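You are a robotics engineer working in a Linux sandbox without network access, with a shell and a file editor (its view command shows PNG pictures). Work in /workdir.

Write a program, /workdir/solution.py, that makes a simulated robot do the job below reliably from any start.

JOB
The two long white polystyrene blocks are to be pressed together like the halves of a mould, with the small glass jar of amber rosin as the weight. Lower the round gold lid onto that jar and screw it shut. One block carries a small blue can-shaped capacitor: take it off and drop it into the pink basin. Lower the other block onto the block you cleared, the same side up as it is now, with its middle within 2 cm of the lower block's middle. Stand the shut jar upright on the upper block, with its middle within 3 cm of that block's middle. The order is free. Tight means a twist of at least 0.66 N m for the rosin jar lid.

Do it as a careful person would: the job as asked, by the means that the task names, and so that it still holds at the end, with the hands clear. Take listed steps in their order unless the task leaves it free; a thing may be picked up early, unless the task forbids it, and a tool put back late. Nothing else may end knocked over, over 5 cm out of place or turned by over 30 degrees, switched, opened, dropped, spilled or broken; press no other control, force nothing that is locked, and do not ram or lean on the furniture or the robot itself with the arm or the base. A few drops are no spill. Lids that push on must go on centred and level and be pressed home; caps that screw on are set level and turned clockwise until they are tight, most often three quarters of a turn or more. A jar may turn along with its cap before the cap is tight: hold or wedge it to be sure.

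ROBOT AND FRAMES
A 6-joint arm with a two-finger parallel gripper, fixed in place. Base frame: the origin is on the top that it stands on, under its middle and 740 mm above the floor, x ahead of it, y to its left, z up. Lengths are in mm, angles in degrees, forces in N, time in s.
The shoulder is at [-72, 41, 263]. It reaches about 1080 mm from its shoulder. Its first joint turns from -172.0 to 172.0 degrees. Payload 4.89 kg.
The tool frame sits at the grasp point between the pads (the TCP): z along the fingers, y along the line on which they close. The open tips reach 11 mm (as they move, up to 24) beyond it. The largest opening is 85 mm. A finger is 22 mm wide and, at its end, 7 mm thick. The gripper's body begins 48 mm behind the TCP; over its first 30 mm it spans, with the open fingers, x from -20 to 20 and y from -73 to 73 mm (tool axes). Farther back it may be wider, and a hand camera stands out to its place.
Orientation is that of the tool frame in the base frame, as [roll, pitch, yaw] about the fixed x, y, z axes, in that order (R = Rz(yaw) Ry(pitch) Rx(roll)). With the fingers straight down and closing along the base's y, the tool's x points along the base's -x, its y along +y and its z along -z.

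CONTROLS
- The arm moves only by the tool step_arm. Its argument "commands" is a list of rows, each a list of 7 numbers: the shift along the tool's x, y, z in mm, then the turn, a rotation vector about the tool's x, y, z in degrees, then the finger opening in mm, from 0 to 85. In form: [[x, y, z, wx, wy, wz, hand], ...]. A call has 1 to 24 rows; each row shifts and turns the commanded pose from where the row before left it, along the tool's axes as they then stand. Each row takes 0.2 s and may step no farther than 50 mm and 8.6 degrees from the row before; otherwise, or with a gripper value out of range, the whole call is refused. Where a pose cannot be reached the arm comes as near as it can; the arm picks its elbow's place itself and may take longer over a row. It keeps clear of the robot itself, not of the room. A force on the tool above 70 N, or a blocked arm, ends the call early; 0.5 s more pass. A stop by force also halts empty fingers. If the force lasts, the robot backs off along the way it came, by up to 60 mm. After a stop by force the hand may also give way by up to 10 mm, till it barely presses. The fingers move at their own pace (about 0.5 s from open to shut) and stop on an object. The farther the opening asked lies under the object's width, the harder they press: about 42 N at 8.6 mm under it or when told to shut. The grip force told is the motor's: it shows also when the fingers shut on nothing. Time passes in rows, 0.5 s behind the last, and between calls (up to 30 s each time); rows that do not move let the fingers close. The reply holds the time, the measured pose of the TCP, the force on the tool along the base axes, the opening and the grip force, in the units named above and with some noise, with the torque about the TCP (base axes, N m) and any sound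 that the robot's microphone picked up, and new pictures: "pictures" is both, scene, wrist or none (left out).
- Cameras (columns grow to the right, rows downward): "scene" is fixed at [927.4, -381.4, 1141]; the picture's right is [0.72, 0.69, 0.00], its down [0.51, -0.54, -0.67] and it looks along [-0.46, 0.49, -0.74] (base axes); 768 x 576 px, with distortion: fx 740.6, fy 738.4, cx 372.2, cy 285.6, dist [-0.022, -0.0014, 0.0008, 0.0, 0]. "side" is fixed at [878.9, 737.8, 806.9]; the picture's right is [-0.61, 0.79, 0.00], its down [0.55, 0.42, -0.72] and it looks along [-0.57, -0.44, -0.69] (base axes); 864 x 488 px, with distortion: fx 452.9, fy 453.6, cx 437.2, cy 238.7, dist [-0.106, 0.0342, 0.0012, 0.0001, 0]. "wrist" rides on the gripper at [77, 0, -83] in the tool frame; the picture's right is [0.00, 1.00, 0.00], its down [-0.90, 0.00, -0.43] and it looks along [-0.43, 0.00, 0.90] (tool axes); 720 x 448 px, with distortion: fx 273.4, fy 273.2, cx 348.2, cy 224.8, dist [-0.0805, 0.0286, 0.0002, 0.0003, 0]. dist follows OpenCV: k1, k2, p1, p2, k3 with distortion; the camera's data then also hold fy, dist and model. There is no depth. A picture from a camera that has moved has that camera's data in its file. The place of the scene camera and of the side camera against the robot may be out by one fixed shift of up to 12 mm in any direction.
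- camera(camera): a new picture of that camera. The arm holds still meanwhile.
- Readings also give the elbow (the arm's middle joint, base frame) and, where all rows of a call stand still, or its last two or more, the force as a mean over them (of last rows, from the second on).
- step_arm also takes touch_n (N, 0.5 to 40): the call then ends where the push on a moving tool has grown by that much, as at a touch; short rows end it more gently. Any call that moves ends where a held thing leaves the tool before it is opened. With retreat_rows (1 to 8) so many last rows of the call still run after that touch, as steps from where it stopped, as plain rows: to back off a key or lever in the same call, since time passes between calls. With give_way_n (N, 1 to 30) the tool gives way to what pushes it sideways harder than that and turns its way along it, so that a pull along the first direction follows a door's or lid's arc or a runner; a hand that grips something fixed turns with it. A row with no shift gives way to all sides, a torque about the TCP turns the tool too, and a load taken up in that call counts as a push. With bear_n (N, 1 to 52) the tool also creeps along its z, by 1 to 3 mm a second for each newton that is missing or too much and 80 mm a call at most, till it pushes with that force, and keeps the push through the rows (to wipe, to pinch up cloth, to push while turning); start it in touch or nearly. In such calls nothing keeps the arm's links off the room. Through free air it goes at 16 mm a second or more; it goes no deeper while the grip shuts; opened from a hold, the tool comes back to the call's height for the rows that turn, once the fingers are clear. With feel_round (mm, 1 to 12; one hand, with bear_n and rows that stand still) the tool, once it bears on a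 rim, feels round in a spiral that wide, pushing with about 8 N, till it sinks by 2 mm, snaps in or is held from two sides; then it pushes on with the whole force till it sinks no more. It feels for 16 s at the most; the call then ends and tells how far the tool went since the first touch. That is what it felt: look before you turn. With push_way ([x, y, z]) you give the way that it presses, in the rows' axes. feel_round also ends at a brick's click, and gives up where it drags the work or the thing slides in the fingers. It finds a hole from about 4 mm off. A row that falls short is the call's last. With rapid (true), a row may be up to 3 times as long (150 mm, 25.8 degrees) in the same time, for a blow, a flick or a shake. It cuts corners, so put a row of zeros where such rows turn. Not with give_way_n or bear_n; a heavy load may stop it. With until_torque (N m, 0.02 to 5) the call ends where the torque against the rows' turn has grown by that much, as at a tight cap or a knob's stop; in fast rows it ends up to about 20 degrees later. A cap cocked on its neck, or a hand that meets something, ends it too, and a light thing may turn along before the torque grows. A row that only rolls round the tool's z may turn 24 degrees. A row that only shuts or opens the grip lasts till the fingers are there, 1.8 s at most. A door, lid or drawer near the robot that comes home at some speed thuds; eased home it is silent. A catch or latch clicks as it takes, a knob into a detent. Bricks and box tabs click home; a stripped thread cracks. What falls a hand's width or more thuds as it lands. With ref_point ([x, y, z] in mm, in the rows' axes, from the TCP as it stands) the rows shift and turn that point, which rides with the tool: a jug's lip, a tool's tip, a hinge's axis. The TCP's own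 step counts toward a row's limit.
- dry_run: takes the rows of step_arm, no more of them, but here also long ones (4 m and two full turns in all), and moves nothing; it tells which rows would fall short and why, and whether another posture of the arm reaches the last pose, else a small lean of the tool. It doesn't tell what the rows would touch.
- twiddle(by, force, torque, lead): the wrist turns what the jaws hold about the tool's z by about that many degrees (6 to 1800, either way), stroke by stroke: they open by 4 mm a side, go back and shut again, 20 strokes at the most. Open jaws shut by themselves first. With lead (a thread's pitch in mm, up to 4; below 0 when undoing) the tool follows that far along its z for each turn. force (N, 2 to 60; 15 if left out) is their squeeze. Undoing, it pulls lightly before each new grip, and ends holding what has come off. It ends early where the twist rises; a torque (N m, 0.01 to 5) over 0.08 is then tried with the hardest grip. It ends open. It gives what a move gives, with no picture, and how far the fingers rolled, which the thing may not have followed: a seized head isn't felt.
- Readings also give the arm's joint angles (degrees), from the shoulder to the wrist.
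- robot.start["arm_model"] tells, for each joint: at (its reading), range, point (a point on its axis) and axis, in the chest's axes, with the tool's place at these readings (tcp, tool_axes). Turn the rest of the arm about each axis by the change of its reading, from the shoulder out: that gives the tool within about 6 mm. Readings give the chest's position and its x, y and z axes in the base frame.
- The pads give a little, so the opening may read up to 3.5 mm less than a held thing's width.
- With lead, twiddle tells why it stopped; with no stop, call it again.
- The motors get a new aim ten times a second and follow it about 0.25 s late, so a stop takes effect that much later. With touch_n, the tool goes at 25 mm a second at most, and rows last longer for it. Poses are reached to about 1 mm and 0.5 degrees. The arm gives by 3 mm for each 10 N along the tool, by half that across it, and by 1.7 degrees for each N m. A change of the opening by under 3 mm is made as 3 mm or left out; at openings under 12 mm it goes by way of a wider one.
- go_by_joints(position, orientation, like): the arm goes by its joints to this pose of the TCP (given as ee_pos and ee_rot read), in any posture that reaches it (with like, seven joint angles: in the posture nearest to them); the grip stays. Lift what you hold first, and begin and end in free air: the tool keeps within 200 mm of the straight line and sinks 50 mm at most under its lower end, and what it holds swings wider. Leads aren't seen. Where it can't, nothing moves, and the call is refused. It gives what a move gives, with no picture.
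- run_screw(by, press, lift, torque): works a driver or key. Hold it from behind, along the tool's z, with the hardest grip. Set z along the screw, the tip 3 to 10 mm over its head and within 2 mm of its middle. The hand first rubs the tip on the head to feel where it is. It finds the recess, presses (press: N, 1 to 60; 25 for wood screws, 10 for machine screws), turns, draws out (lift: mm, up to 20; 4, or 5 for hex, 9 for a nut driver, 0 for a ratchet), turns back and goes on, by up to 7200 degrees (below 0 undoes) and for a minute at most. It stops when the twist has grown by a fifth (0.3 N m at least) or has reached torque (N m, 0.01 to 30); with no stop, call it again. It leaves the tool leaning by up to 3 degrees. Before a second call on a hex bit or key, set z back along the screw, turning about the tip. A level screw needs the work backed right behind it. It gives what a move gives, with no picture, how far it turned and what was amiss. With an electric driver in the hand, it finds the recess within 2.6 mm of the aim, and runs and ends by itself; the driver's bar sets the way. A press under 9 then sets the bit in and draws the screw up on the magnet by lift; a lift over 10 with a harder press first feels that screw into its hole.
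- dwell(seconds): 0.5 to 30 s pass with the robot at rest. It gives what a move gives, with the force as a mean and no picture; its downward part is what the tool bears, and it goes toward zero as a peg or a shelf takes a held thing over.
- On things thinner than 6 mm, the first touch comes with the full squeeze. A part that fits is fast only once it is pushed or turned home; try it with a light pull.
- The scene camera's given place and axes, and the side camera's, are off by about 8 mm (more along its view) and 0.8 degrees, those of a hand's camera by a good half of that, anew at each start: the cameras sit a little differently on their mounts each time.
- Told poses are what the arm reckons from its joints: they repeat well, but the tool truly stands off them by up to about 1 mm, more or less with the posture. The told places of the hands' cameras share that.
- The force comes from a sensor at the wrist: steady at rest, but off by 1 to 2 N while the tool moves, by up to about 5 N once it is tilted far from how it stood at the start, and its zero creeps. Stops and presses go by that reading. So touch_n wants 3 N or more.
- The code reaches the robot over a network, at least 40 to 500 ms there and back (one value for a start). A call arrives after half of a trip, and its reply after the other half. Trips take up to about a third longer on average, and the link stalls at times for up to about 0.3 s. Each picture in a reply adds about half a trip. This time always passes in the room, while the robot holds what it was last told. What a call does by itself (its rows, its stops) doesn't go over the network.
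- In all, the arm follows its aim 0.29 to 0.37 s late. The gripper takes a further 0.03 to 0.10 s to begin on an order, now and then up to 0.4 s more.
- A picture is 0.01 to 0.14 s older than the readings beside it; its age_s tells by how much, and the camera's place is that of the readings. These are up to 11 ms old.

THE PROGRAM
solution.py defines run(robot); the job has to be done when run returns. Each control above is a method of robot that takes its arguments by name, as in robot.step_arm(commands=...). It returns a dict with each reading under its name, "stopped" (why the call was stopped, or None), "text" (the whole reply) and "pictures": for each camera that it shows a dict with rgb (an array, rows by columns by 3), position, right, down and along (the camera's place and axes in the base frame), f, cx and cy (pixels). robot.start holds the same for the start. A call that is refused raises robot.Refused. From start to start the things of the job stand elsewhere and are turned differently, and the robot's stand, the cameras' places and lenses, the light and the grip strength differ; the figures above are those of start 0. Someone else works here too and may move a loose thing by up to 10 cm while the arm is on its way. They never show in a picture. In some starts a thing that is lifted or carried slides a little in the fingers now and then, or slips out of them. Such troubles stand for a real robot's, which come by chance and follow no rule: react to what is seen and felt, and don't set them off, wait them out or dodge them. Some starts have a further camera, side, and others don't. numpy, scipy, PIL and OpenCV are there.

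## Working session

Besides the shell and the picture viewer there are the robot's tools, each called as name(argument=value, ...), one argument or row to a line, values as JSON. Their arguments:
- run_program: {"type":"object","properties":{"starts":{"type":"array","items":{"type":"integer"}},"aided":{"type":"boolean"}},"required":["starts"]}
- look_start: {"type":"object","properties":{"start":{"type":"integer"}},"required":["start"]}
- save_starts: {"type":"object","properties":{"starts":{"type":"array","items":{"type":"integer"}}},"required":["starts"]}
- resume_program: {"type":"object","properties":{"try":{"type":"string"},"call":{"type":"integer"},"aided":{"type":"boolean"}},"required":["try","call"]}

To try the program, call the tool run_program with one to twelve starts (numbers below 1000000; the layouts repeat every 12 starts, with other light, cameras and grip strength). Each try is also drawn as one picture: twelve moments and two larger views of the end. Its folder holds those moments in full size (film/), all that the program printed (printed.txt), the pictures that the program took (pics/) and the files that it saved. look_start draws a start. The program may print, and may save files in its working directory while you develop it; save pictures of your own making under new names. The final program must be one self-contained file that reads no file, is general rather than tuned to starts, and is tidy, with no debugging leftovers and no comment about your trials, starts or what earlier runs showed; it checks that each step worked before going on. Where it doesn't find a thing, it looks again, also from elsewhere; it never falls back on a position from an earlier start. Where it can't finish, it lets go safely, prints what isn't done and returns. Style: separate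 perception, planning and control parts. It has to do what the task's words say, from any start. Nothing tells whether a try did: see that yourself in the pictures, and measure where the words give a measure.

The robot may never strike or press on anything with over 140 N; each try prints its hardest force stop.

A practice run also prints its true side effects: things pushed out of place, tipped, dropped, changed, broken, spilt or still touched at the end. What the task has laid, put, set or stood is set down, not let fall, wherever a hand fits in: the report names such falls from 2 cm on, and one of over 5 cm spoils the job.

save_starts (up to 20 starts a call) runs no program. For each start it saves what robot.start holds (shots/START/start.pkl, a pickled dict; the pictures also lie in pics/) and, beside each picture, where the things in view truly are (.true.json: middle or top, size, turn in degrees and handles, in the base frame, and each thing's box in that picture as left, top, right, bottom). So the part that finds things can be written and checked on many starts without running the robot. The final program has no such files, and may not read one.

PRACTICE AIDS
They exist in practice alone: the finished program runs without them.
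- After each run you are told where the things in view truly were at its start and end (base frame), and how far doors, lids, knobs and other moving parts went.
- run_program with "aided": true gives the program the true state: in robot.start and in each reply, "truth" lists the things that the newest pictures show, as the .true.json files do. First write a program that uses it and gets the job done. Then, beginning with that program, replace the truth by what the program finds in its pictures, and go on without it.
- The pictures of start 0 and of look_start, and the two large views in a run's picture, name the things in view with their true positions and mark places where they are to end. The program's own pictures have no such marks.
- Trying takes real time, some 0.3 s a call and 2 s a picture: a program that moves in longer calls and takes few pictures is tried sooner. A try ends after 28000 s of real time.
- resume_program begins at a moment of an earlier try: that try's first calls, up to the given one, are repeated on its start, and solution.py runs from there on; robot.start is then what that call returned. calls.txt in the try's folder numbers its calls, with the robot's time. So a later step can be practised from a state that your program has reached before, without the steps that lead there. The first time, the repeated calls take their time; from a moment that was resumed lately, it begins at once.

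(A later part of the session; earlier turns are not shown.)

run_program(
  starts=[12,13,14,15,16,17,18,19,20,21,22,23],
  aided=true,
)

```text
start 12: the program ran to its end; ended at 28 s after 20 calls; force stops 0; side effects: none; picture: runs/013_start12/film.png
truly, at the start (base frame, mm): rosin jar middle [448.0, 497.0, 21.0], turned -136.0 degrees; dead capacitor middle [403.0, 403.0, 108.0], turned -135.0 degrees; scrap basin middle [428.0, 11.0, 52.0], turned -135.0 degrees; polystyrene packing block middle [242.0, 264.0, 45.0], turned -135.0 degrees; polystyrene packing block middle [403.0, 403.0, 45.0], turned -135.0 degrees; memory stick middle [518.0, 285.0, 35.0], turned -135.0 degrees; usb hub middle [499.0, 265.0, 9.0], turned -135.0 degrees; rosin jar lid middle [615.0, 544.0, 5.0], turned -135.0 degrees
truly, at the end (base frame, mm): rosin jar middle [448.0, 497.0, 21.0], turned -136.0 degrees; dead capacitor middle [403.0, 403.0, 108.0], turned -135.0 degrees; scrap basin middle [428.0, 11.0, 52.0], turned -135.0 degrees; polystyrene packing block middle [242.0, 264.0, 45.0], turned -135.0 degrees; polystyrene packing block middle [403.0, 403.0, 45.0], turned -135.0 degrees; rosin jar lid middle [615.0, 544.0, 5.0], turned -135.0 degrees; reversing camera lead middle [783.0, 382.0, 4.0]; up arrow key middle [823.0, 404.0, 14.0], slid to -0.0 (shut 0.0, open 1.0); enter key middle [833.0, 416.0, 14.0], slid to -0.0 (shut 0.0, open 1.0); slash key middle [825.0, 395.0, 14.0], slid to -0.0 (shut 0.0, open 1.0); forward arrow key middle [834.0, 406.0, 14.0], slid to -0.0 (shut 0.0, open 1.0); close bracket key middle [827.0, 385.0, 14.0], slid to -0.0 (shut 0.0, open 1.0); quote key middle [836.0, 397.0, 14.0], slid to -0.0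 (shut 0.0, open 1.0); back arrow key middle [845.0, 409.0, 14.0], slid to -0.0 (shut 0.0, open 1.0); memory stick middle [518.0, 285.0, 35.0], turned -135.0 degrees; del key middle [854.0, 420.0, 14.0], slid to -0.0 (shut 0.0, open 1.0)
truly, parts that move: lamp switch slides from 0 (shut) to 12 (open) mm: 12 at the start, 12 to 12 on the way, 12 at the end; up arrow key slides from 0 (shut) to 1 (open) mm: -0 at the start, -0 to -0 on the way, -0 at the end; slash key slides from 0 (shut) to 1 (open) mm: -0 at the start, -0 to -0 on the way, -0 at the end; close bracket key slides from 0 (shut) to 1 (open) mm: -0 at the start, -0 to -0 on the way, -0 at the end; enter key slides from 0 (shut) to 1 (open) mm: -0 at the start, -0 to -0 on the way, -0 at the end; equals key slides from 0 (shut) to 1 (open) mm: -0 at the start, -0 to -0 on the way, -0 at the end; forward arrow key slides from 0 (shut) to 1 (open) mm: -0 at the start, -0 to -0 on the way, -0 at the end; quote key slides from 0 (shut) to 1 (open) mm: -0 at the start, -0 to -0 on the way, -0 at the end

start 13: the program ran to its end; ended at 30 s after 20 calls; force stops 0; side effects: none; picture: runs/013_start13/film.png
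truly, at the start (base frame, mm): rosin jar middle [197.0, 737.0, 21.0], turned 1.0 degrees; dead capacitor middle [0.0, 670.0, 108.0], turned -90.0 degrees; scrap basin middle [295.0, 410.0, 52.0], turned -90.0 degrees; polystyrene packing block middle [0.0, 410.0, 45.0], turned -90.0 degrees; polystyrene packing block middle [0.0, 670.0, 45.0], turned -90.0 degrees; memory stick middle [165.0, 668.0, 35.0], turned -90.0 degrees; usb hub middle [165.0, 640.0, 9.0], turned -90.0 degrees
truly, at the end (base frame, mm): rosin jar middle [197.0, 737.0, 21.0], turned 1.0 degrees; dead capacitor middle [0.0, 670.0, 108.0], turned -90.0 degrees; scrap basin middle [295.0, 410.0, 52.0], turned -90.0 degrees; polystyrene packing block middle [0.0, 410.0, 45.0], turned -90.0 degrees; polystyrene packing block middle [0.0, 670.0, 45.0], turned -90.0 degrees; rosin jar lid middle [50.0, 920.0, 5.0], turned -90.0 degrees; memory stick middle [165.0, 668.0, 35.0], turned -90.0 degrees; reversing camera lead middle [284.0, 923.0, 4.0]; usb hub middle [165.0, 640.0, 9.0], turned -90.0 degrees; up arrow key middle [296.0, 968.0, 14.0], slid to -0.0 (shut 0.0, open 1.0); slash key middle [304.0, 962.0, 14.0], slid to -0.0 (shut 0.0, open 1.0); enter key middle [295.0, 984.0, 14.0], slid to -0.0 (shut 0.0, open 1.0); forward arrow key middle [303.0, 977.0, 14.0], slid to -0.0 (shut 0.0, open 1.0); close bracket key middle [312.0, 957.0, 14.0], slid to -0.0 (shut 0.0, open 1.0); quote key middle [311.0, 972.0, 14.0], slid to -0.0 (shut 0.0, open 1.0); equals key middle [320.0, 952.0, 14.0], slid to -0.0 (shut 0.0, open 1.0)
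truly, parts that move: lamp switch slides from 0 (shut) to 12 (open) mm: 12 at the start, 12 to 12 on the way, 12 at the end; up arrow key slides from 0 (shut) to 1 (open) mm: -0 at the start, -0 to -0 on the way, -0 at the end; slash key slides from 0 (shut) to 1 (open) mm: -0 at the start, -0 to -0 on the way, -0 at the end; close bracket key slides from 0 (shut) to 1 (open) mm: -0 at the start, -0 to -0 on the way, -0 at the end; enter key slides from 0 (shut) to 1 (open) mm: -0 at the start, -0 to -0 on the way, -0 at the end; equals key slides from 0 (shut) to 1 (open) mm: -0 at the start, -0 to -0 on the way, -0 at the end; forward arrow key slides from 0 (shut) to 1 (open) mm: -0 at the start, -0 to -0 on the way, -0 at the end; quote key slides from 0 (shut) to 1 (open) mm: -0 at the start, -0 to -0 on the way, -0 at the end

start 14: the program ran to its end; ended at 39 s after 20 calls; force stops 0; side effects: none; picture: runs/013_start14/film.png
truly, at the start (base frame, mm): rosin jar middle [960.0, 105.0, 21.0], turned -90.0 degrees; dead capacitor middle [770.0, 0.0, 108.0], turned 180.0 degrees; scrap basin middle [510.0, -295.0, 52.0], turned 180.0 degrees; polystyrene packing block middle [419.0, 35.0, 45.0], turned -180.0 degrees; polystyrene packing block middle [770.0, 0.0, 45.0], turned -180.0 degrees; memory stick middle [768.0, -165.0, 35.0], turned 180.0 degrees; black wire offcut middle [589.0, -355.0, 63.0]; old heat sink middle [525.0, -259.0, 13.0], turned 165.0 degrees; usb hub middle [740.0, -165.0, 9.0], turned 180.0 degrees
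truly, at the end (base frame, mm): rosin jar middle [960.0, 105.0, 21.0], turned -90.0 degrees; dead capacitor middle [770.0, 0.0, 108.0], turned 180.0 degrees; scrap basin middle [510.0, -295.0, 52.0], turned 180.0 degrees; polystyrene packing block middle [419.0, 35.0, 45.0], turned -180.0 degrees; polystyrene packing block middle [770.0, 0.0, 45.0], turned -180.0 degrees; rosin jar lid middle [1020.0, -50.0, 5.0], turned -180.0 degrees; memory stick middle [768.0, -165.0, 35.0], turned 180.0 degrees; usb hub middle [740.0, -165.0, 9.0], turned 180.0 degrees; reversing camera lead middle [1024.0, -283.0, 4.0]; up arrow key middle [1068.0, -296.0, 14.0], slid to -0.0 (shut 0.0, open 1.0); slash key middle [1062.0, -304.0, 14.0], slid to -0.0 (shut 0.0, open 1.0); enter key middle [1084.0, -295.0, 14.0], slid to -0.0 (shut 0.0, open 1.0); close bracket key middle [1057.0, -312.0, 14.0], slid to -0.0 (shut 0.0, open 1.0); forward arrow key middle [1077.0, -302.0, 14.0], slid to -0.0 (shut 0.0, open 1.0); equals key middle [1052.0, -320.0, 14.0], slid to -0.0 (shut 0.0, open 1.0); quote key middle [1072.0, -310.0, 14.0], slid to -0.0 (shut 0.0, open 1.0)
truly, parts that move: lamp switch slides from 0 (shut) to 12 (open) mm: 12 at the start, 12 to 12 on the way, 12 at the end; enter key slides from 0 (shut) to 1 (open) mm: -0 at the start, -0 to -0 on the way, -0 at the end; up arrow key slides from 0 (shut) to 1 (open) mm: -0 at the start, -0 to -0 on the way, -0 at the end; slash key slides from 0 (shut) to 1 (open) mm: -0 at the start, -0 to -0 on the way, -0 at the end; close bracket key slides from 0 (shut) to 1 (open) mm: -0 at the start, -0 to -0 on the way, -0 at the end; equals key slides from 0 (shut) to 1 (open) mm: -0 at the start, -0 to -0 on the way, -0 at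 the end; del key slides from 0 (shut) to 1 (open) mm: -0 at the start, -0 to -0 on the way, -0 at the end; mute key slides from 0 (shut) to 1 (open) mm: -0 at the start, -0 to -0 on the way, -0 at the end

start 15: the program ran to its end; ended at 30 s after 20 calls; force stops 0; side effects: none; picture: runs/013_start15/film.png
truly, at the start (base frame, mm): rosin jar middle [421.0, 481.0, 21.0], turned -50.0 degrees; dead capacitor middle [368.0, 368.0, 108.0], turned -135.0 degrees; scrap basin middle [392.0, -24.0, 52.0], turned -135.0 degrees; polystyrene packing block middle [263.0, 287.0, 45.0], turned -135.0 degrees; polystyrene packing block middle [368.0, 368.0, 45.0], turned -135.0 degrees
truly, at the end (base frame, mm): rosin jar middle [421.0, 481.0, 21.0], turned -50.0 degrees; dead capacitor middle [368.0, 368.0, 108.0], turned -135.0 degrees; scrap basin middle [392.0, -24.0, 52.0], turned -135.0 degrees; polystyrene packing block middle [263.0, 287.0, 45.0], turned -135.0 degrees; polystyrene packing block middle [368.0, 368.0, 45.0], turned -135.0 degrees; rosin jar lid middle [580.0, 509.0, 5.0], turned -135.0 degrees; reversing camera lead middle [747.0, 347.0, 4.0]; up arrow key middle [788.0, 369.0, 14.0], slid to -0.0 (shut 0.0, open 1.0); enter key middle [798.0, 381.0, 14.0], slid to -0.0 (shut 0.0, open 1.0); slash key middle [789.0, 359.0, 14.0], slid to -0.0 (shut 0.0, open 1.0); forward arrow key middle [799.0, 371.0, 14.0], slid to -0.0 (shut 0.0, open 1.0); close bracket key middle [791.0, 350.0, 14.0], slid to -0.0 (shut 0.0, open 1.0); quote key middle [800.0, 362.0, 14.0], slid to -0.0 (shut 0.0, open 1.0); back arrow key middle [810.0, 373.0, 14.0], slid to -0.0 (shut 0.0, open 1.0); del key middle [819.0, 385.0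, 14.0], slid to -0.0 (shut 0.0, open 1.0); memory stick middle [483.0, 250.0, 35.0], turned -135.0 degrees
truly, parts that move: lamp switch slides from 0 (shut) to 12 (open) mm: 12 at the start, 12 to 12 on the way, 12 at the end; up arrow key slides from 0 (shut) to 1 (open) mm: -0 at the start, -0 to -0 on the way, -0 at the end; slash key slides from 0 (shut) to 1 (open) mm: -0 at the start, -0 to -0 on the way, -0 at the end; close bracket key slides from 0 (shut) to 1 (open) mm: -0 at the start, -0 to -0 on the way, -0 at the end; enter key slides from 0 (shut) to 1 (open) mm: -0 at the start, -0 to -0 on the way, -0 at the end; equals key slides from 0 (shut) to 1 (open) mm: -0 at the start, -0 to -0 on the way, -0 at the end; forward arrow key slides from 0 (shut) to 1 (open) mm: -0 at the start, -0 to -0 on the way, -0 at the end; quote key slides from 0 (shut) to 1 (open) mm: -0 at the start, -0 to -0 on the way, -0 at the end

start 16: the program ran to its end; ended at 30 s after 20 calls; force stops 0; side effects: none; picture: runs/013_start16/film.png
truly, at the start (base frame, mm): rosin jar middle [469.0, 533.0, 21.0], turned -53.0 degrees; dead capacitor middle [368.0, 368.0, 108.0], turned -135.0 degrees; scrap basin middle [392.0, -24.0, 52.0], turned -135.0 degrees; polystyrene packing block middle [276.0, 286.0, 45.0], turned -135.0 degrees; polystyrene packing block middle [368.0, 368.0, 45.0], turned -135.0 degrees; black wire offcut middle [491.0, -11.0, 63.0]; old heat sink middle [378.0, 12.0, 13.0], turned -150.0 degrees; hub cable middle [497.0, 50.0, 7.0]; scrap circuit board middle [424.0, -24.0, 9.0], turned -110.0 degrees; screen cable middle [550.0, 38.0, 7.0]; touch screen cable middle [559.0, 23.0, 11.0]; memory stick middle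 [483.0, 250.0, 35.0], turned -135.0 degrees; usb hub middle [463.0, 230.0, 9.0], turned -135.0 degrees; sound jack plug middle [605.0, -95.0, 40.0], turned -147.0 degrees; screen power plug middle [597.0, -104.0, 28.0], turned -147.0 degrees; keyboard receiver plug middle [624.0, -86.0, 36.0], turned -147.0 degrees
truly, at the end (base frame, mm): rosin jar middle [469.0, 533.0, 21.0], turned -53.0 degrees; dead capacitor middle [368.0, 368.0, 108.0], turned -135.0 degrees; scrap basin middle [392.0, -24.0, 52.0], turned -135.0 degrees; polystyrene packing block middle [276.0, 286.0, 45.0], turned -135.0 degrees; polystyrene packing block middle [368.0, 368.0, 45.0], turned -135.0 degrees; rosin jar lid middle [580.0, 509.0, 5.0], turned -135.0 degrees; reversing camera lead middle [747.0, 347.0, 4.0]; up arrow key middle [788.0, 369.0, 14.0], slid to -0.0 (shut 0.0, open 1.0); enter key middle [798.0, 381.0, 14.0], slid to -0.0 (shut 0.0, open 1.0); slash key middle [789.0, 360.0, 14.0], slid to -0.0 (shut 0.0, open 1.0); forward arrow key middle [799.0, 371.0, 14.0], slid to -0.0 (shut 0.0, open 1.0); close bracket key middle [791.0, 350.0, 14.0], slid to -0.0 (shut 0.0, open 1.0); quote key middle [800.0, 362.0, 14.0], slid to -0.0 (shut 0.0, open 1.0); back arrow key middle [810.0, 373.0, 14.0], slid to -0.0 (shut 0.0, open 1.0); del key middle [819.0, 385.0, 14.0], slid to -0.0 (shut 0.0, open 1.0); memory stick middle [483.0, 250.0, 35.0], turned -135.0 degrees
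truly, parts that move: lamp switch slides from 0 (shut) to 12 (open) mm: 12 at the start, 12 to 12 on the way, 12 at the end; up arrow key slides from 0 (shut) to 1 (open) mm: -0 at the start, -0 to -0 on the way, -0 at the end; slash key slides from 0 (shut) to 1 (open) mm: -0 at the start, -0 to -0 on the way, -0 at the end; close bracket key slides from 0 (shut) to 1 (open) mm: -0 at the start, -0 to -0 on the way, -0 at the end; enter key slides from 0 (shut) to 1 (open) mm: -0 at the start, -0 to -0 on the way, -0 at the end; equals key slides from 0 (shut) to 1 (open) mm: -0 at the start, -0 to -0 on the way, -0 at the end; forward arrow key slides from 0 (shut) to 1 (open) mm: -0 at the start, -0 to -0 on the way, -0 at the end; quote key slides from 0 (shut) to 1 (open) mm: -0 at the start, -0 to -0 on the way, -0 at the end

start 17: the program ran to its end; ended at 30 s after 20 calls; force stops 0; side effects: none; picture: runs/013_start17/film.png
truly, at the start (base frame, mm): rosin jar middle [786.0, 93.0, 21.0], turned 1.0 degrees; dead capacitor middle [670.0, 0.0, 108.0], turned 180.0 degrees; scrap basin middle [410.0, -295.0, 52.0], turned 180.0 degrees; polystyrene packing block middle [460.0, 4.0, 45.0], turned -180.0 degrees; polystyrene packing block middle [670.0, 0.0, 45.0], turned -180.0 degrees; black wire offcut middle [489.0, -355.0, 63.0]; old heat sink middle [425.0, -259.0, 13.0], turned 165.0 degrees; hub cable middle [536.0, -316.0, 7.0]; scrap circuit board middle [432.0, -317.0, 9.0], turned -155.0 degrees; screen cable middle [566.0, -362.0, 7.0]; touch screen cable middle [562.0, -379.0, 11.0]; memory stick middle [668.0, -165.0, 35.0], turned 180.0 degrees; sound jack plug middle [510.0, -496.0, 40.0], turned 168.0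 degrees; usb hub middle [640.0, -165.0, 9.0], turned 180.0 degrees; screen power plug middle [499.0, -496.0, 28.0], turned 168.0 degrees; keyboard receiver plug middle [531.0, -502.0, 36.0], turned 168.0 degrees
truly, at the end (base frame, mm): rosin jar middle [786.0, 93.0, 21.0], turned 1.0 degrees; dead capacitor middle [670.0, 0.0, 108.0], turned 180.0 degrees; scrap basin middle [410.0, -295.0, 52.0], turned 180.0 degrees; polystyrene packing block middle [460.0, 4.0, 45.0], turned -180.0 degrees; polystyrene packing block middle [670.0, 0.0, 45.0], turned -180.0 degrees; rosin jar lid middle [920.0, -50.0, 5.0], turned -180.0 degrees; reversing camera lead middle [924.0, -283.0, 4.0]; up arrow key middle [968.0, -296.0, 14.0], slid to -0.0 (shut 0.0, open 1.0); enter key middle [984.0, -295.0, 14.0], slid to -0.0 (shut 0.0, open 1.0); slash key middle [962.0, -304.0, 14.0], slid to -0.0 (shut 0.0, open 1.0); forward arrow key middle [977.0, -302.0, 14.0], slid to -0.0 (shut 0.0, open 1.0); close bracket key middle [957.0, -312.0, 14.0], slid to -0.0 (shut 0.0, open 1.0); quote key middle [972.0, -310.0, 14.0], slid to -0.0 (shut 0.0, open 1.0); back arrow key middle [986.0, -309.0, 14.0], slid to -0.0 (shut 0.0, open 1.0); memory stick middle [668.0, -165.0, 35.0], turned 180.0 degrees; del key middle [1001.0, -307.0, 14.0], slid to -0.0 (shut 0.0, open 1.0)
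truly, parts that move: lamp switch slides from 0 (shut) to 12 (open) mm: 12 at the start, 12 to 12 on the way, 12 at the end; enter key slides from 0 (shut) to 1 (open) mm: -0 at the start, -0 to -0 on the way, -0 at the end; up arrow key slides from 0 (shut) to 1 (open) mm: -0 at the start, -0 to -0 on the way, -0 at the end; slash key slides from 0 (shut) to 1 (open) mm: -0 at the start, -0 to -0 on the way, -0 at the end; close bracket key slides from 0 (shut) to 1 (open) mm: -0 at the start, -0 to -0 on the way, -0 at the end; equals key slides from 0 (shut) to 1 (open) mm: -0 at the start, -0 to -0 on the way, -0 at the end; del key slides from 0 (shut) to 1 (open) mm: -0 at the start, -0 to -0 on the way, -0 at the end; space key slides from 0 (shut) to 1 (open) mm: -0 at the start, -0 to -0 on the way, -0 at the end

start 18: the program ran to its end; ended at 30 s after 20 calls; force stops 0; side effects: none; picture: runs/013_start18/film.png
truly, at the start (base frame, mm): rosin jar middle [459.0, 583.0, 21.0], turned -142.0 degrees; dead capacitor middle [403.0, 403.0, 108.0], turned -135.0 degrees; scrap basin middle [428.0, 11.0, 52.0], turned -135.0 degrees; polystyrene packing block middle [271.0, 255.0, 45.0], turned -135.0 degrees; polystyrene packing block middle [403.0, 403.0, 45.0], turned -135.0 degrees; black wire offcut middle [526.0, 24.0, 63.0]; sound jack plug middle [641.0, -60.0, 40.0], turned -147.0 degrees; screen power plug middle [633.0, -69.0, 28.0], turned -147.0 degrees; keyboard receiver plug middle [659.0, -50.0, 36.0], turned -147.0 degrees; hub usb plug middle [653.0, -41.0, 28.0], turned -147.0 degrees; touch screen usb plug middle [672.0, -29.0, 34.0], turned -147.0 degrees; gooseneck lamp middle [509.0, -184.0, 99.0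], turned -135.0 degrees; scrap circuit board middle [459.0, 11.0, 9.0], turned -110.0 degrees; touch screen cable middle [594.0, 59.0, 11.0]; screen plug middle [698.0, -12.0, 30.0], turned -147.0 degrees; screen cable middle [585.0, 74.0, 7.0]
truly, at the end (base frame, mm): rosin jar middle [459.0, 583.0, 21.0], turned -142.0 degrees; dead capacitor middle [403.0, 403.0, 108.0], turned -135.0 degrees; scrap basin middle [428.0, 11.0, 52.0], turned -135.0 degrees; polystyrene packing block middle [271.0, 255.0, 45.0], turned -135.0 degrees; polystyrene packing block middle [403.0, 403.0, 45.0], turned -135.0 degrees; rosin jar lid middle [615.0, 545.0, 5.0], turned -135.0 degrees; reversing camera lead middle [783.0, 382.0, 4.0]; up arrow key middle [823.0, 404.0, 14.0], slid to -0.0 (shut 0.0, open 1.0); enter key middle [833.0, 417.0, 14.0], slid to -0.0 (shut 0.0, open 1.0); slash key middle [825.0, 395.0, 14.0], slid to -0.0 (shut 0.0, open 1.0); forward arrow key middle [834.0, 407.0, 14.0], slid to -0.0 (shut 0.0, open 1.0); close bracket key middle [827.0, 386.0, 14.0], slid to -0.0 (shut 0.0, open 1.0); quote key middle [836.0, 397.0, 14.0], slid to -0.0 (shut 0.0, open 1.0); back arrow key middle [845.0, 409.0, 14.0], slid to -0.0 (shut 0.0, open 1.0); del key middle [854.0, 421.0, 14.0], slid to -0.0 (shut 0.0, open 1.0); memory stick middle [518.0, 285.0, 35.0], turned -135.0 degrees
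truly, parts that move: lamp switch slides from 0 (shut) to 12 (open) mm: 12 at the start, 12 to 12 on the way, 12 at the end; enter key slides from 0 (shut) to 1 (open) mm: -0 at the start, -0 to -0 on the way, -0 at the end; up arrow key slides from 0 (shut) to 1 (open) mm: -0 at the start, -0 to -0 on the way, -0 at the end; slash key slides from 0 (shut) to 1 (open) mm: -0 at the start, -0 to -0 on the way, -0 at the end; close bracket key slides from 0 (shut) to 1 (open) mm: -0 at the start, -0 to -0 on the way, -0 at the end; equals key slides from 0 (shut) to 1 (open) mm: -0 at the start, -0 to -0 on the way, -0 at the end; space key slides from 0 (shut) to 1 (open) mm: -0 at the start, -0 to -0 on the way, -0 at the end; mute key slides from 0 (shut) to 1 (open) mm: -0 at the start, -0 to -0 on the way, -0 at the end

start 19: the program ran to its end; ended at 43 s after 22 calls; force stops 0; side effects: none; picture: runs/013_start19/film.png
truly, at the start (base frame, mm): rosin jar middle [590.0, -715.0, 21.0], turned 136.0 degrees; dead capacitor middle [544.0, -544.0, 108.0], turned 135.0 degrees; scrap basin middle [152.0, -569.0, 52.0], turned 135.0 degrees; polystyrene packing block middle [301.0, -234.0, 45.0], turned 135.0 degrees; polystyrene packing block middle [544.0, -544.0, 45.0], turned 135.0 degrees; memory stick middle [426.0, -660.0, 35.0], turned 135.0 degrees; usb hub middle [407.0, -640.0, 9.0], turned 135.0 degrees; old heat sink middle [188.0, -554.0, 13.0], turned 120.0 degrees; black wire offcut middle [165.0, -668.0, 63.0]; hub cable middle [226.0, -674.0, 7.0]
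truly, at the end (base frame, mm): rosin jar middle [590.0, -715.0, 21.0], turned 136.0 degrees; dead capacitor middle [544.0, -544.0, 108.0], turned 135.0 degrees; scrap basin middle [152.0, -569.0, 52.0], turned 135.0 degrees; polystyrene packing block middle [301.0, -234.0, 45.0], turned 135.0 degrees; polystyrene packing block middle [544.0, -544.0, 45.0], turned 135.0 degrees; rosin jar lid middle [686.0, -757.0, 5.0], turned 135.0 degrees; memory stick middle [426.0, -660.0, 35.0], turned 135.0 degrees; usb hub middle [407.0, -640.0, 9.0], turned 135.0 degrees; reversing camera lead middle [523.0, -924.0, 4.0]; up arrow key middle [546.0, -964.0, 14.0], slid to -0.0 (shut 0.0, open 1.0); touch screen middle [337.0, -819.0, 25.0], turned 131.0 degrees; slash key middle [536.0, -966.0, 14.0], slid to -0.0 (shut 0.0, open 1.0); close bracket key middle [527.0, -968.0, 14.0], slid to -0.0 (shut 0.0, open 1.0); enter key middle [558.0, -975.0, 14.0], slid to -0.0 (shut 0.0, open 1.0); forward arrow key middle [548.0, -975.0, 14.0], slid to -0.0 (shut 0.0, open 1.0); equals key middle [517.0, -970.0, 14.0], slid to -0.0 (shut 0.0, open 1.0)
truly, parts that move: lamp switch slides from 0 (shut) to 12 (open) mm: 12 at the start, 12 to 12 on the way, 12 at the end; up arrow key slides from 0 (shut) to 1 (open) mm: -0 at the start, -0 to -0 on the way, -0 at the end; slash key slides from 0 (shut) to 1 (open) mm: -0 at the start, -0 to -0 on the way, -0 at the end; close bracket key slides from 0 (shut) to 1 (open) mm: -0 at the start, -0 to -0 on the way, -0 at the end; enter key slides from 0 (shut) to 1 (open) mm: -0 at the start, -0 to -0 on the way, -0 at the end; equals key slides from 0 (shut) to 1 (open) mm: -0 at the start, -0 to -0 on the way, -0 at the end; forward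 arrow key slides from 0 (shut) to 1 (open) mm: -0 at the start, -0 to -0 on the way, -0 at the end

start 20: the program ran to its end; ended at 27 s after 20 calls; force stops 0; side effects: none; picture: runs/013_start20/film.png
truly, at the start (base frame, mm): rosin jar middle [563.0, 404.0, 21.0], turned -124.0 degrees; dead capacitor middle [368.0, 368.0, 108.0], turned -135.0 degrees; scrap basin middle [392.0, -24.0, 52.0], turned -135.0 degrees; polystyrene packing block middle [269.0, 301.0, 45.0], turned -135.0 degrees; polystyrene packing block middle [368.0, 368.0, 45.0], turned -135.0 degrees; memory stick middle [483.0, 250.0, 35.0], turned -135.0 degrees; black wire offcut middle [491.0, -11.0, 63.0]; touch screen middle [642.0, 160.0, 25.0], turned -139.0 degrees; usb hub middle [463.0, 230.0, 9.0], turned -135.0 degrees; hub cable middle [497.0, 50.0, 7.0]; screen cable middle [550.0, 38.0, 7.0]; touch screen cable middle [559.0, 23.0, 11.0]
truly, at the end (base frame, mm): rosin jar middle [563.0, 404.0, 21.0], turned -124.0 degrees; dead capacitor middle [368.0, 368.0, 108.0], turned -135.0 degrees; scrap basin middle [392.0, -24.0, 52.0], turned -135.0 degrees; polystyrene packing block middle [269.0, 301.0, 45.0], turned -135.0 degrees; polystyrene packing block middle [368.0, 368.0, 45.0], turned -135.0 degrees; rosin jar lid middle [580.0, 509.0, 5.0], turned -135.0 degrees; reversing camera lead middle [747.0, 347.0, 4.0]; up arrow key middle [788.0, 369.0, 14.0], slid to -0.0 (shut 0.0, open 1.0); enter key middle [798.0, 381.0, 14.0], slid to -0.0 (shut 0.0, open 1.0); slash key middle [789.0, 360.0, 14.0], slid to -0.0 (shut 0.0, open 1.0); forward arrow key middle [799.0, 371.0, 14.0], slid to -0.0 (shut 0.0, open 1.0); close bracket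 key middle [791.0, 350.0, 14.0], slid to -0.0 (shut 0.0, open 1.0); quote key middle [800.0, 362.0, 14.0], slid to -0.0 (shut 0.0, open 1.0); back arrow key middle [810.0, 373.0, 14.0], slid to -0.0 (shut 0.0, open 1.0); del key middle [819.0, 385.0, 14.0], slid to -0.0 (shut 0.0, open 1.0); memory stick middle [483.0, 250.0, 35.0], turned -135.0 degrees
truly, parts that move: lamp switch slides from 0 (shut) to 12 (open) mm: 12 at the start, 12 to 12 on the way, 12 at the end; enter key slides from 0 (shut) to 1 (open) mm: -0 at the start, -0 to -0 on the way, -0 at the end; up arrow key slides from 0 (shut) to 1 (open) mm: -0 at the start, -0 to -0 on the way, -0 at the end; slash key slides from 0 (shut) to 1 (open) mm: -0 at the start, -0 to -0 on the way, -0 at the end; close bracket key slides from 0 (shut) to 1 (open) mm: -0 at the start, -0 to -0 on the way, -0 at the end; equals key slides from 0 (shut) to 1 (open) mm: -0 at the start, -0 to -0 on the way, -0 at the end; forward arrow key slides from 0 (shut) to 1 (open) mm: -0 at the start, -0 to -0 on the way, -0 at the end; quote key slides from 0 (shut) to 1 (open) mm: -0 at the start, -0 to -0 on the way, -0 at the end

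start 21: the program ran to its end; ended at 31 s after 20 calls; force stops 0; side effects: none; picture: runs/013_start21/film.png
truly, at the start (base frame, mm): rosin jar middle [813.0, 58.0, 21.0], turned 81.0 degrees; dead capacitor middle [570.0, 0.0, 108.0], turned 180.0 degrees; scrap basin middle [310.0, -295.0, 52.0], turned 180.0 degrees; polystyrene packing block middle [424.0, 7.0, 45.0], turned -180.0 degrees; polystyrene packing block middle [570.0, 0.0, 45.0], turned -180.0 degrees; black wire offcut middle [389.0, -355.0, 63.0]; sound jack plug middle [410.0, -496.0, 40.0], turned 168.0 degrees; gooseneck lamp middle [230.0, -490.0, 99.0], turned 180.0 degrees; screen power plug middle [399.0, -496.0, 28.0], turned 168.0 degrees; keyboard receiver plug middle [431.0, -502.0, 36.0], turned 168.0 degrees; hub usb plug middle [433.0, -491.0, 28.0], turned 168.0 degrees; scrap circuit board middle [332.0, -317.0, 9.0], turned -155.0 degrees; touch screen usb plug middle [454.0, -496.0, 34.0], turned 168.0 degrees; touch screen cable middle [462.0, -379.0, 11.0]; old heat sink middle [325.0, -259.0, 13.0], turned 165.0 degrees; hub cable middle [436.0, -316.0, 7.0]
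truly, at the end (base frame, mm): rosin jar middle [813.0, 58.0, 21.0], turned 81.0 degrees; dead capacitor middle [570.0, 0.0, 108.0], turned 180.0 degrees; scrap basin middle [310.0, -295.0, 52.0], turned 180.0 degrees; polystyrene packing block middle [424.0, 7.0, 45.0], turned -180.0 degrees; polystyrene packing block middle [570.0, 0.0, 45.0], turned -180.0 degrees; rosin jar lid middle [820.0, -50.0, 5.0], turned -180.0 degrees; reversing camera lead middle [824.0, -283.0, 4.0]; up arrow key middle [868.0, -296.0, 14.0], slid to -0.0 (shut 0.0, open 1.0); enter key middle [884.0, -295.0, 14.0], slid to -0.0 (shut 0.0, open 1.0); slash key middle [862.0, -304.0, 14.0], slid to -0.0 (shut 0.0, open 1.0); forward arrow key middle [877.0, -302.0, 14.0], slid to -0.0 (shut 0.0, open 1.0); close bracket key middle [857.0, -312.0, 14.0], slid to -0.0 (shut 0.0, open 1.0); quote key middle [872.0, -310.0, 14.0], slid to -0.0 (shut 0.0, open 1.0); back arrow key middle [886.0, -309.0, 14.0], slid to -0.0 (shut 0.0, open 1.0); del key middle [901.0, -307.0, 14.0], slid to -0.0 (shut 0.0, open 1.0); memory stick middle [568.0, -165.0, 35.0], turned 180.0 degrees
truly, parts that move: lamp switch slides from 0 (shut) to 12 (open) mm: 12 at the start, 12 to 12 on the way, 12 at the end; up arrow key slides from 0 (shut) to 1 (open) mm: -0 at the start, -0 to -0 on the way, -0 at the end; slash key slides from 0 (shut) to 1 (open) mm: -0 at the start, -0 to -0 on the way, -0 at the end; close bracket key slides from 0 (shut) to 1 (open) mm: -0 at the start, -0 to -0 on the way, -0 at the end; enter key slides from 0 (shut) to 1 (open) mm: -0 at the start, -0 to -0 on the way, -0 at the end; equals key slides from 0 (shut) to 1 (open) mm: -0 at the start, -0 to -0 on the way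, -0 at the end; forward arrow key slides from 0 (shut) to 1 (open) mm: -0 at the start, -0 to -0 on the way, -0 at the end; quote key slides from 0 (shut) to 1 (open) mm: -0 at the start, -0 to -0 on the way, -0 at the end

start 22: the program ran to its end; ended at 33 s after 20 calls; force stops 0; side effects: none; picture: runs/013_start22/film.png
truly, at the start (base frame, mm): rosin jar middle [113.0, 644.0, 21.0], turned 175.0 degrees; dead capacitor middle [0.0, 520.0, 108.0], turned -90.0 degrees; scrap basin middle [295.0, 260.0, 52.0], turned -90.0 degrees; polystyrene packing block middle [2.0, 435.0, 45.0], turned -90.0 degrees; polystyrene packing block middle [0.0, 520.0, 45.0], turned -90.0 degrees
truly, at the end (base frame, mm): rosin jar middle [113.0, 644.0, 21.0], turned 175.0 degrees; dead capacitor middle [0.0, 520.0, 108.0], turned -90.0 degrees; scrap basin middle [295.0, 260.0, 52.0], turned -90.0 degrees; polystyrene packing block middle [2.0, 435.0, 45.0], turned -90.0 degrees; polystyrene packing block middle [0.0, 520.0, 45.0], turned -90.0 degrees; rosin jar lid middle [50.0, 770.0, 5.0], turned -90.0 degrees; reversing camera lead middle [283.0, 774.0, 4.0]; up arrow key middle [296.0, 818.0, 14.0], slid to -0.0 (shut 0.0, open 1.0); enter key middle [295.0, 834.0, 14.0], slid to -0.0 (shut 0.0, open 1.0); slash key middle [304.0, 812.0, 14.0], slid to -0.0 (shut 0.0, open 1.0); forward arrow key middle [302.0, 827.0, 14.0], slid to -0.0 (shut 0.0, open 1.0); close bracket key middle [312.0, 807.0, 14.0], slid to -0.0 (shut 0.0, open 1.0); quote key middle [310.0, 822.0, 14.0], slid to -0.0 (shut 0.0, open 1.0); back arrow key middle [309.0, 836.0, 14.0], slid to -0.0 (shut 0.0, open 1.0); del key middle [307.0, 851.0, 14.0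], slid to -0.0 (shut 0.0, open 1.0); memory stick middle [165.0, 518.0, 35.0], turned -90.0 degrees
truly, parts that move: up arrow key slides from 0 (shut) to 1 (open) mm: -0 at the start, -0 to -0 on the way, -0 at the end; slash key slides from 0 (shut) to 1 (open) mm: -0 at the start, -0 to -0 on the way, -0 at the end; close bracket key slides from 0 (shut) to 1 (open) mm: -0 at the start, -0 to -0 on the way, -0 at the end; enter key slides from 0 (shut) to 1 (open) mm: -0 at the start, -0 to -0 on the way, -0 at the end; equals key slides from 0 (shut) to 1 (open) mm: -0 at the start, -0 to -0 on the way, -0 at the end; forward arrow key slides from 0 (shut) to 1 (open) mm: -0 at the start, -0 to -0 on the way, -0 at the end; quote key slides from 0 (shut) to 1 (open) mm: -0 at the start, -0 to -0 on the way, -0 at the end; back arrow key slides from 0 (shut) to 1 (open) mm: -0 at the start, -0 to -0 on the way, -0 at the end

start 23: the program ran to its end; ended at 34 s after 20 calls; force stops 0; side effects: none; picture: runs/013_start23/film.png
truly, at the start (base frame, mm): rosin jar middle [791.0, -95.0, 21.0], turned -179.0 degrees; dead capacitor middle [670.0, 0.0, 108.0], turned 180.0 degrees; scrap basin middle [410.0, -295.0, 52.0], turned 180.0 degrees; polystyrene packing block middle [466.0, 27.0, 45.0], turned -180.0 degrees; polystyrene packing block middle [670.0, 0.0, 45.0], turned -180.0 degrees; memory stick middle [668.0, -165.0, 35.0], turned 180.0 degrees; usb hub middle [640.0, -165.0, 9.0], turned 180.0 degrees; black wire offcut middle [489.0, -355.0, 63.0]; hub cable middle [536.0, -316.0, 7.0]; touch screen middle [717.0, -341.0, 25.0], turned 176.0 degrees; old heat sink middle [425.0, -259.0, 13.0], turned 165.0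 degrees; rosin jar lid middle [920.0, -50.0, 5.0], turned -180.0 degrees; screen cable middle [566.0, -362.0, 7.0]; touch screen cable middle [562.0, -379.0, 11.0]
truly, at the end (base frame, mm): rosin jar middle [791.0, -95.0, 21.0], turned -179.0 degrees; dead capacitor middle [670.0, 0.0, 108.0], turned 180.0 degrees; scrap basin middle [410.0, -295.0, 52.0], turned 180.0 degrees; polystyrene packing block middle [466.0, 27.0, 45.0], turned -180.0 degrees; polystyrene packing block middle [670.0, 0.0, 45.0], turned -180.0 degrees; rosin jar lid middle [920.0, -50.0, 5.0], turned -180.0 degrees; reversing camera lead middle [924.0, -283.0, 4.0]; up arrow key middle [968.0, -296.0, 14.0], slid to -0.0 (shut 0.0, open 1.0); enter key middle [984.0, -295.0, 14.0], slid to -0.0 (shut 0.0, open 1.0); slash key middle [962.0, -304.0, 14.0], slid to -0.0 (shut 0.0, open 1.0); forward arrow key middle [977.0, -302.0, 14.0], slid to -0.0 (shut 0.0, open 1.0); close bracket key middle [957.0, -312.0, 14.0], slid to -0.0 (shut 0.0, open 1.0); quote key middle [972.0, -310.0, 14.0], slid to -0.0 (shut 0.0, open 1.0); back arrow key middle [986.0, -309.0, 14.0], slid to -0.0 (shut 0.0, open 1.0); memory stick middle [668.0, -165.0, 35.0], turned 180.0 degrees; del key middle [1001.0, -307.0, 14.0], slid to -0.0 (shut 0.0, open 1.0)
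truly, parts that move: lamp switch slides from 0 (shut) to 12 (open) mm: 12 at the start, 12 to 12 on the way, 12 at the end; enter key slides from 0 (shut) to 1 (open) mm: -0 at the start, -0 to -0 on the way, -0 at the end; up arrow key slides from 0 (shut) to 1 (open) mm: -0 at the start, -0 to -0 on the way, -0 at the end; slash key slides from 0 (shut) to 1 (open) mm: -0 at the start, -0 to -0 on the way, -0 at the end; close bracket key slides from 0 (shut) to 1 (open) mm: -0 at the start, -0 to -0 on the way, -0 at the end; equals key slides from 0 (shut) to 1 (open) mm: -0 at the start, -0 to -0 on the way, -0 at the end; forward arrow key slides from 0 (shut) to 1 (open) mm: -0 at the start, -0 to -0 on the way, -0 at the end; del key slides from 0 (shut) to 1 (open) mm: -0 at the start, -0 to -0 on the way, -0 at the end
```

```bash
cd /workdir && ls && ls tmp runs && cat tmp/ctl0.py
```

```text
pics
runs
shots
solution.py
src
start0
tmp
runs:
003_start0
004_start4
005_start4
006_start4
007_start4
008_start4
009_start4
010_start4
011_start4
012_start4
013_start12
013_start13
013_start14
013_start15
013_start16
013_start17
013_start18
013_start19
013_start20
013_start21
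013_start22
013_start23

tmp:
a.png
b.png
base.py
cam.py
ctl0.py
mont.py
sc0.png
sc1.png
sc2.png
truth.py
import math, pickle
from dataclasses import dataclass, replace
import numpy as np
from scipy.spatial.transform import Rotation
def wrap(a): return (a+180)%360-180
def direction(a): return np.array([math.cos(math.radians(a)),math.sin(math.radians(a))])
@dataclass(frozen=True)
class Pose:
    xy: np.ndarray
    z: float
    heading: float
    lean: float=0.
    @property
    def point(s): return np.array([*s.xy,s.z],float)
    @property
    def axes(s): return Rotation.from_euler('ZXY',[s.heading,180,s.lean],degrees=True).as_matrix()
def turn1(pose):
    w=(pose.point-242*pose.axes[:,2])[:2]-[60,0]
    return math.degrees(math.atan2(w[1],w[0])-math.asin(133.5/np.hypot(*w)))
def roll(pose): return wrap(turn1(pose)+180-pose.heading)
class Arm:
    def __init__(s,robot): s.robot=robot; s.state=robot.start; s.hand=85
    @property
    def axes(s): return Rotation.from_euler('xyz',s.state['ee_rot'],degrees=True).as_matrix()
    @property
    def pose(s):
        R=s.axes; h=math.degrees(math.atan2(R[0,1],-R[1,1])); p=s.state['ee_pos']
        return Pose(np.array(p[:2]),p[2],h,math.degrees(math.asin(R[:2,2]@direction(h))))
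    def move(s,g,mm=45):
        a=s.pose; turn=(turn1(g)-turn1(a))-(roll(g)-s.state['joint angles'][-1]); turn+=wrap(g.heading-a.heading-turn)
        n=int(max(1,math.ceil(np.linalg.norm(g.point-a.point)/mm),math.ceil(math.hypot(turn,g.lean-a.lean)/8)))
        p,R=a.point,s.axes; rows=[]
        for t in np.arange(1,n+1)/n:
            q=Pose(a.xy+t*(g.xy-a.xy),a.z+t*(g.z-a.z),a.heading+t*turn,a.lean+t*(g.lean-a.lean))
            rows.append([*map(float,R.T@(q.point-p)),*map(float,Rotation.from_matrix(R.T@q.axes).as_rotvec(degrees=True)),s.hand]); p,R=q.point,q.axes
        for i in range(0,n,24): s.state=s.robot.step_arm(commands=rows[i:i+24])
```

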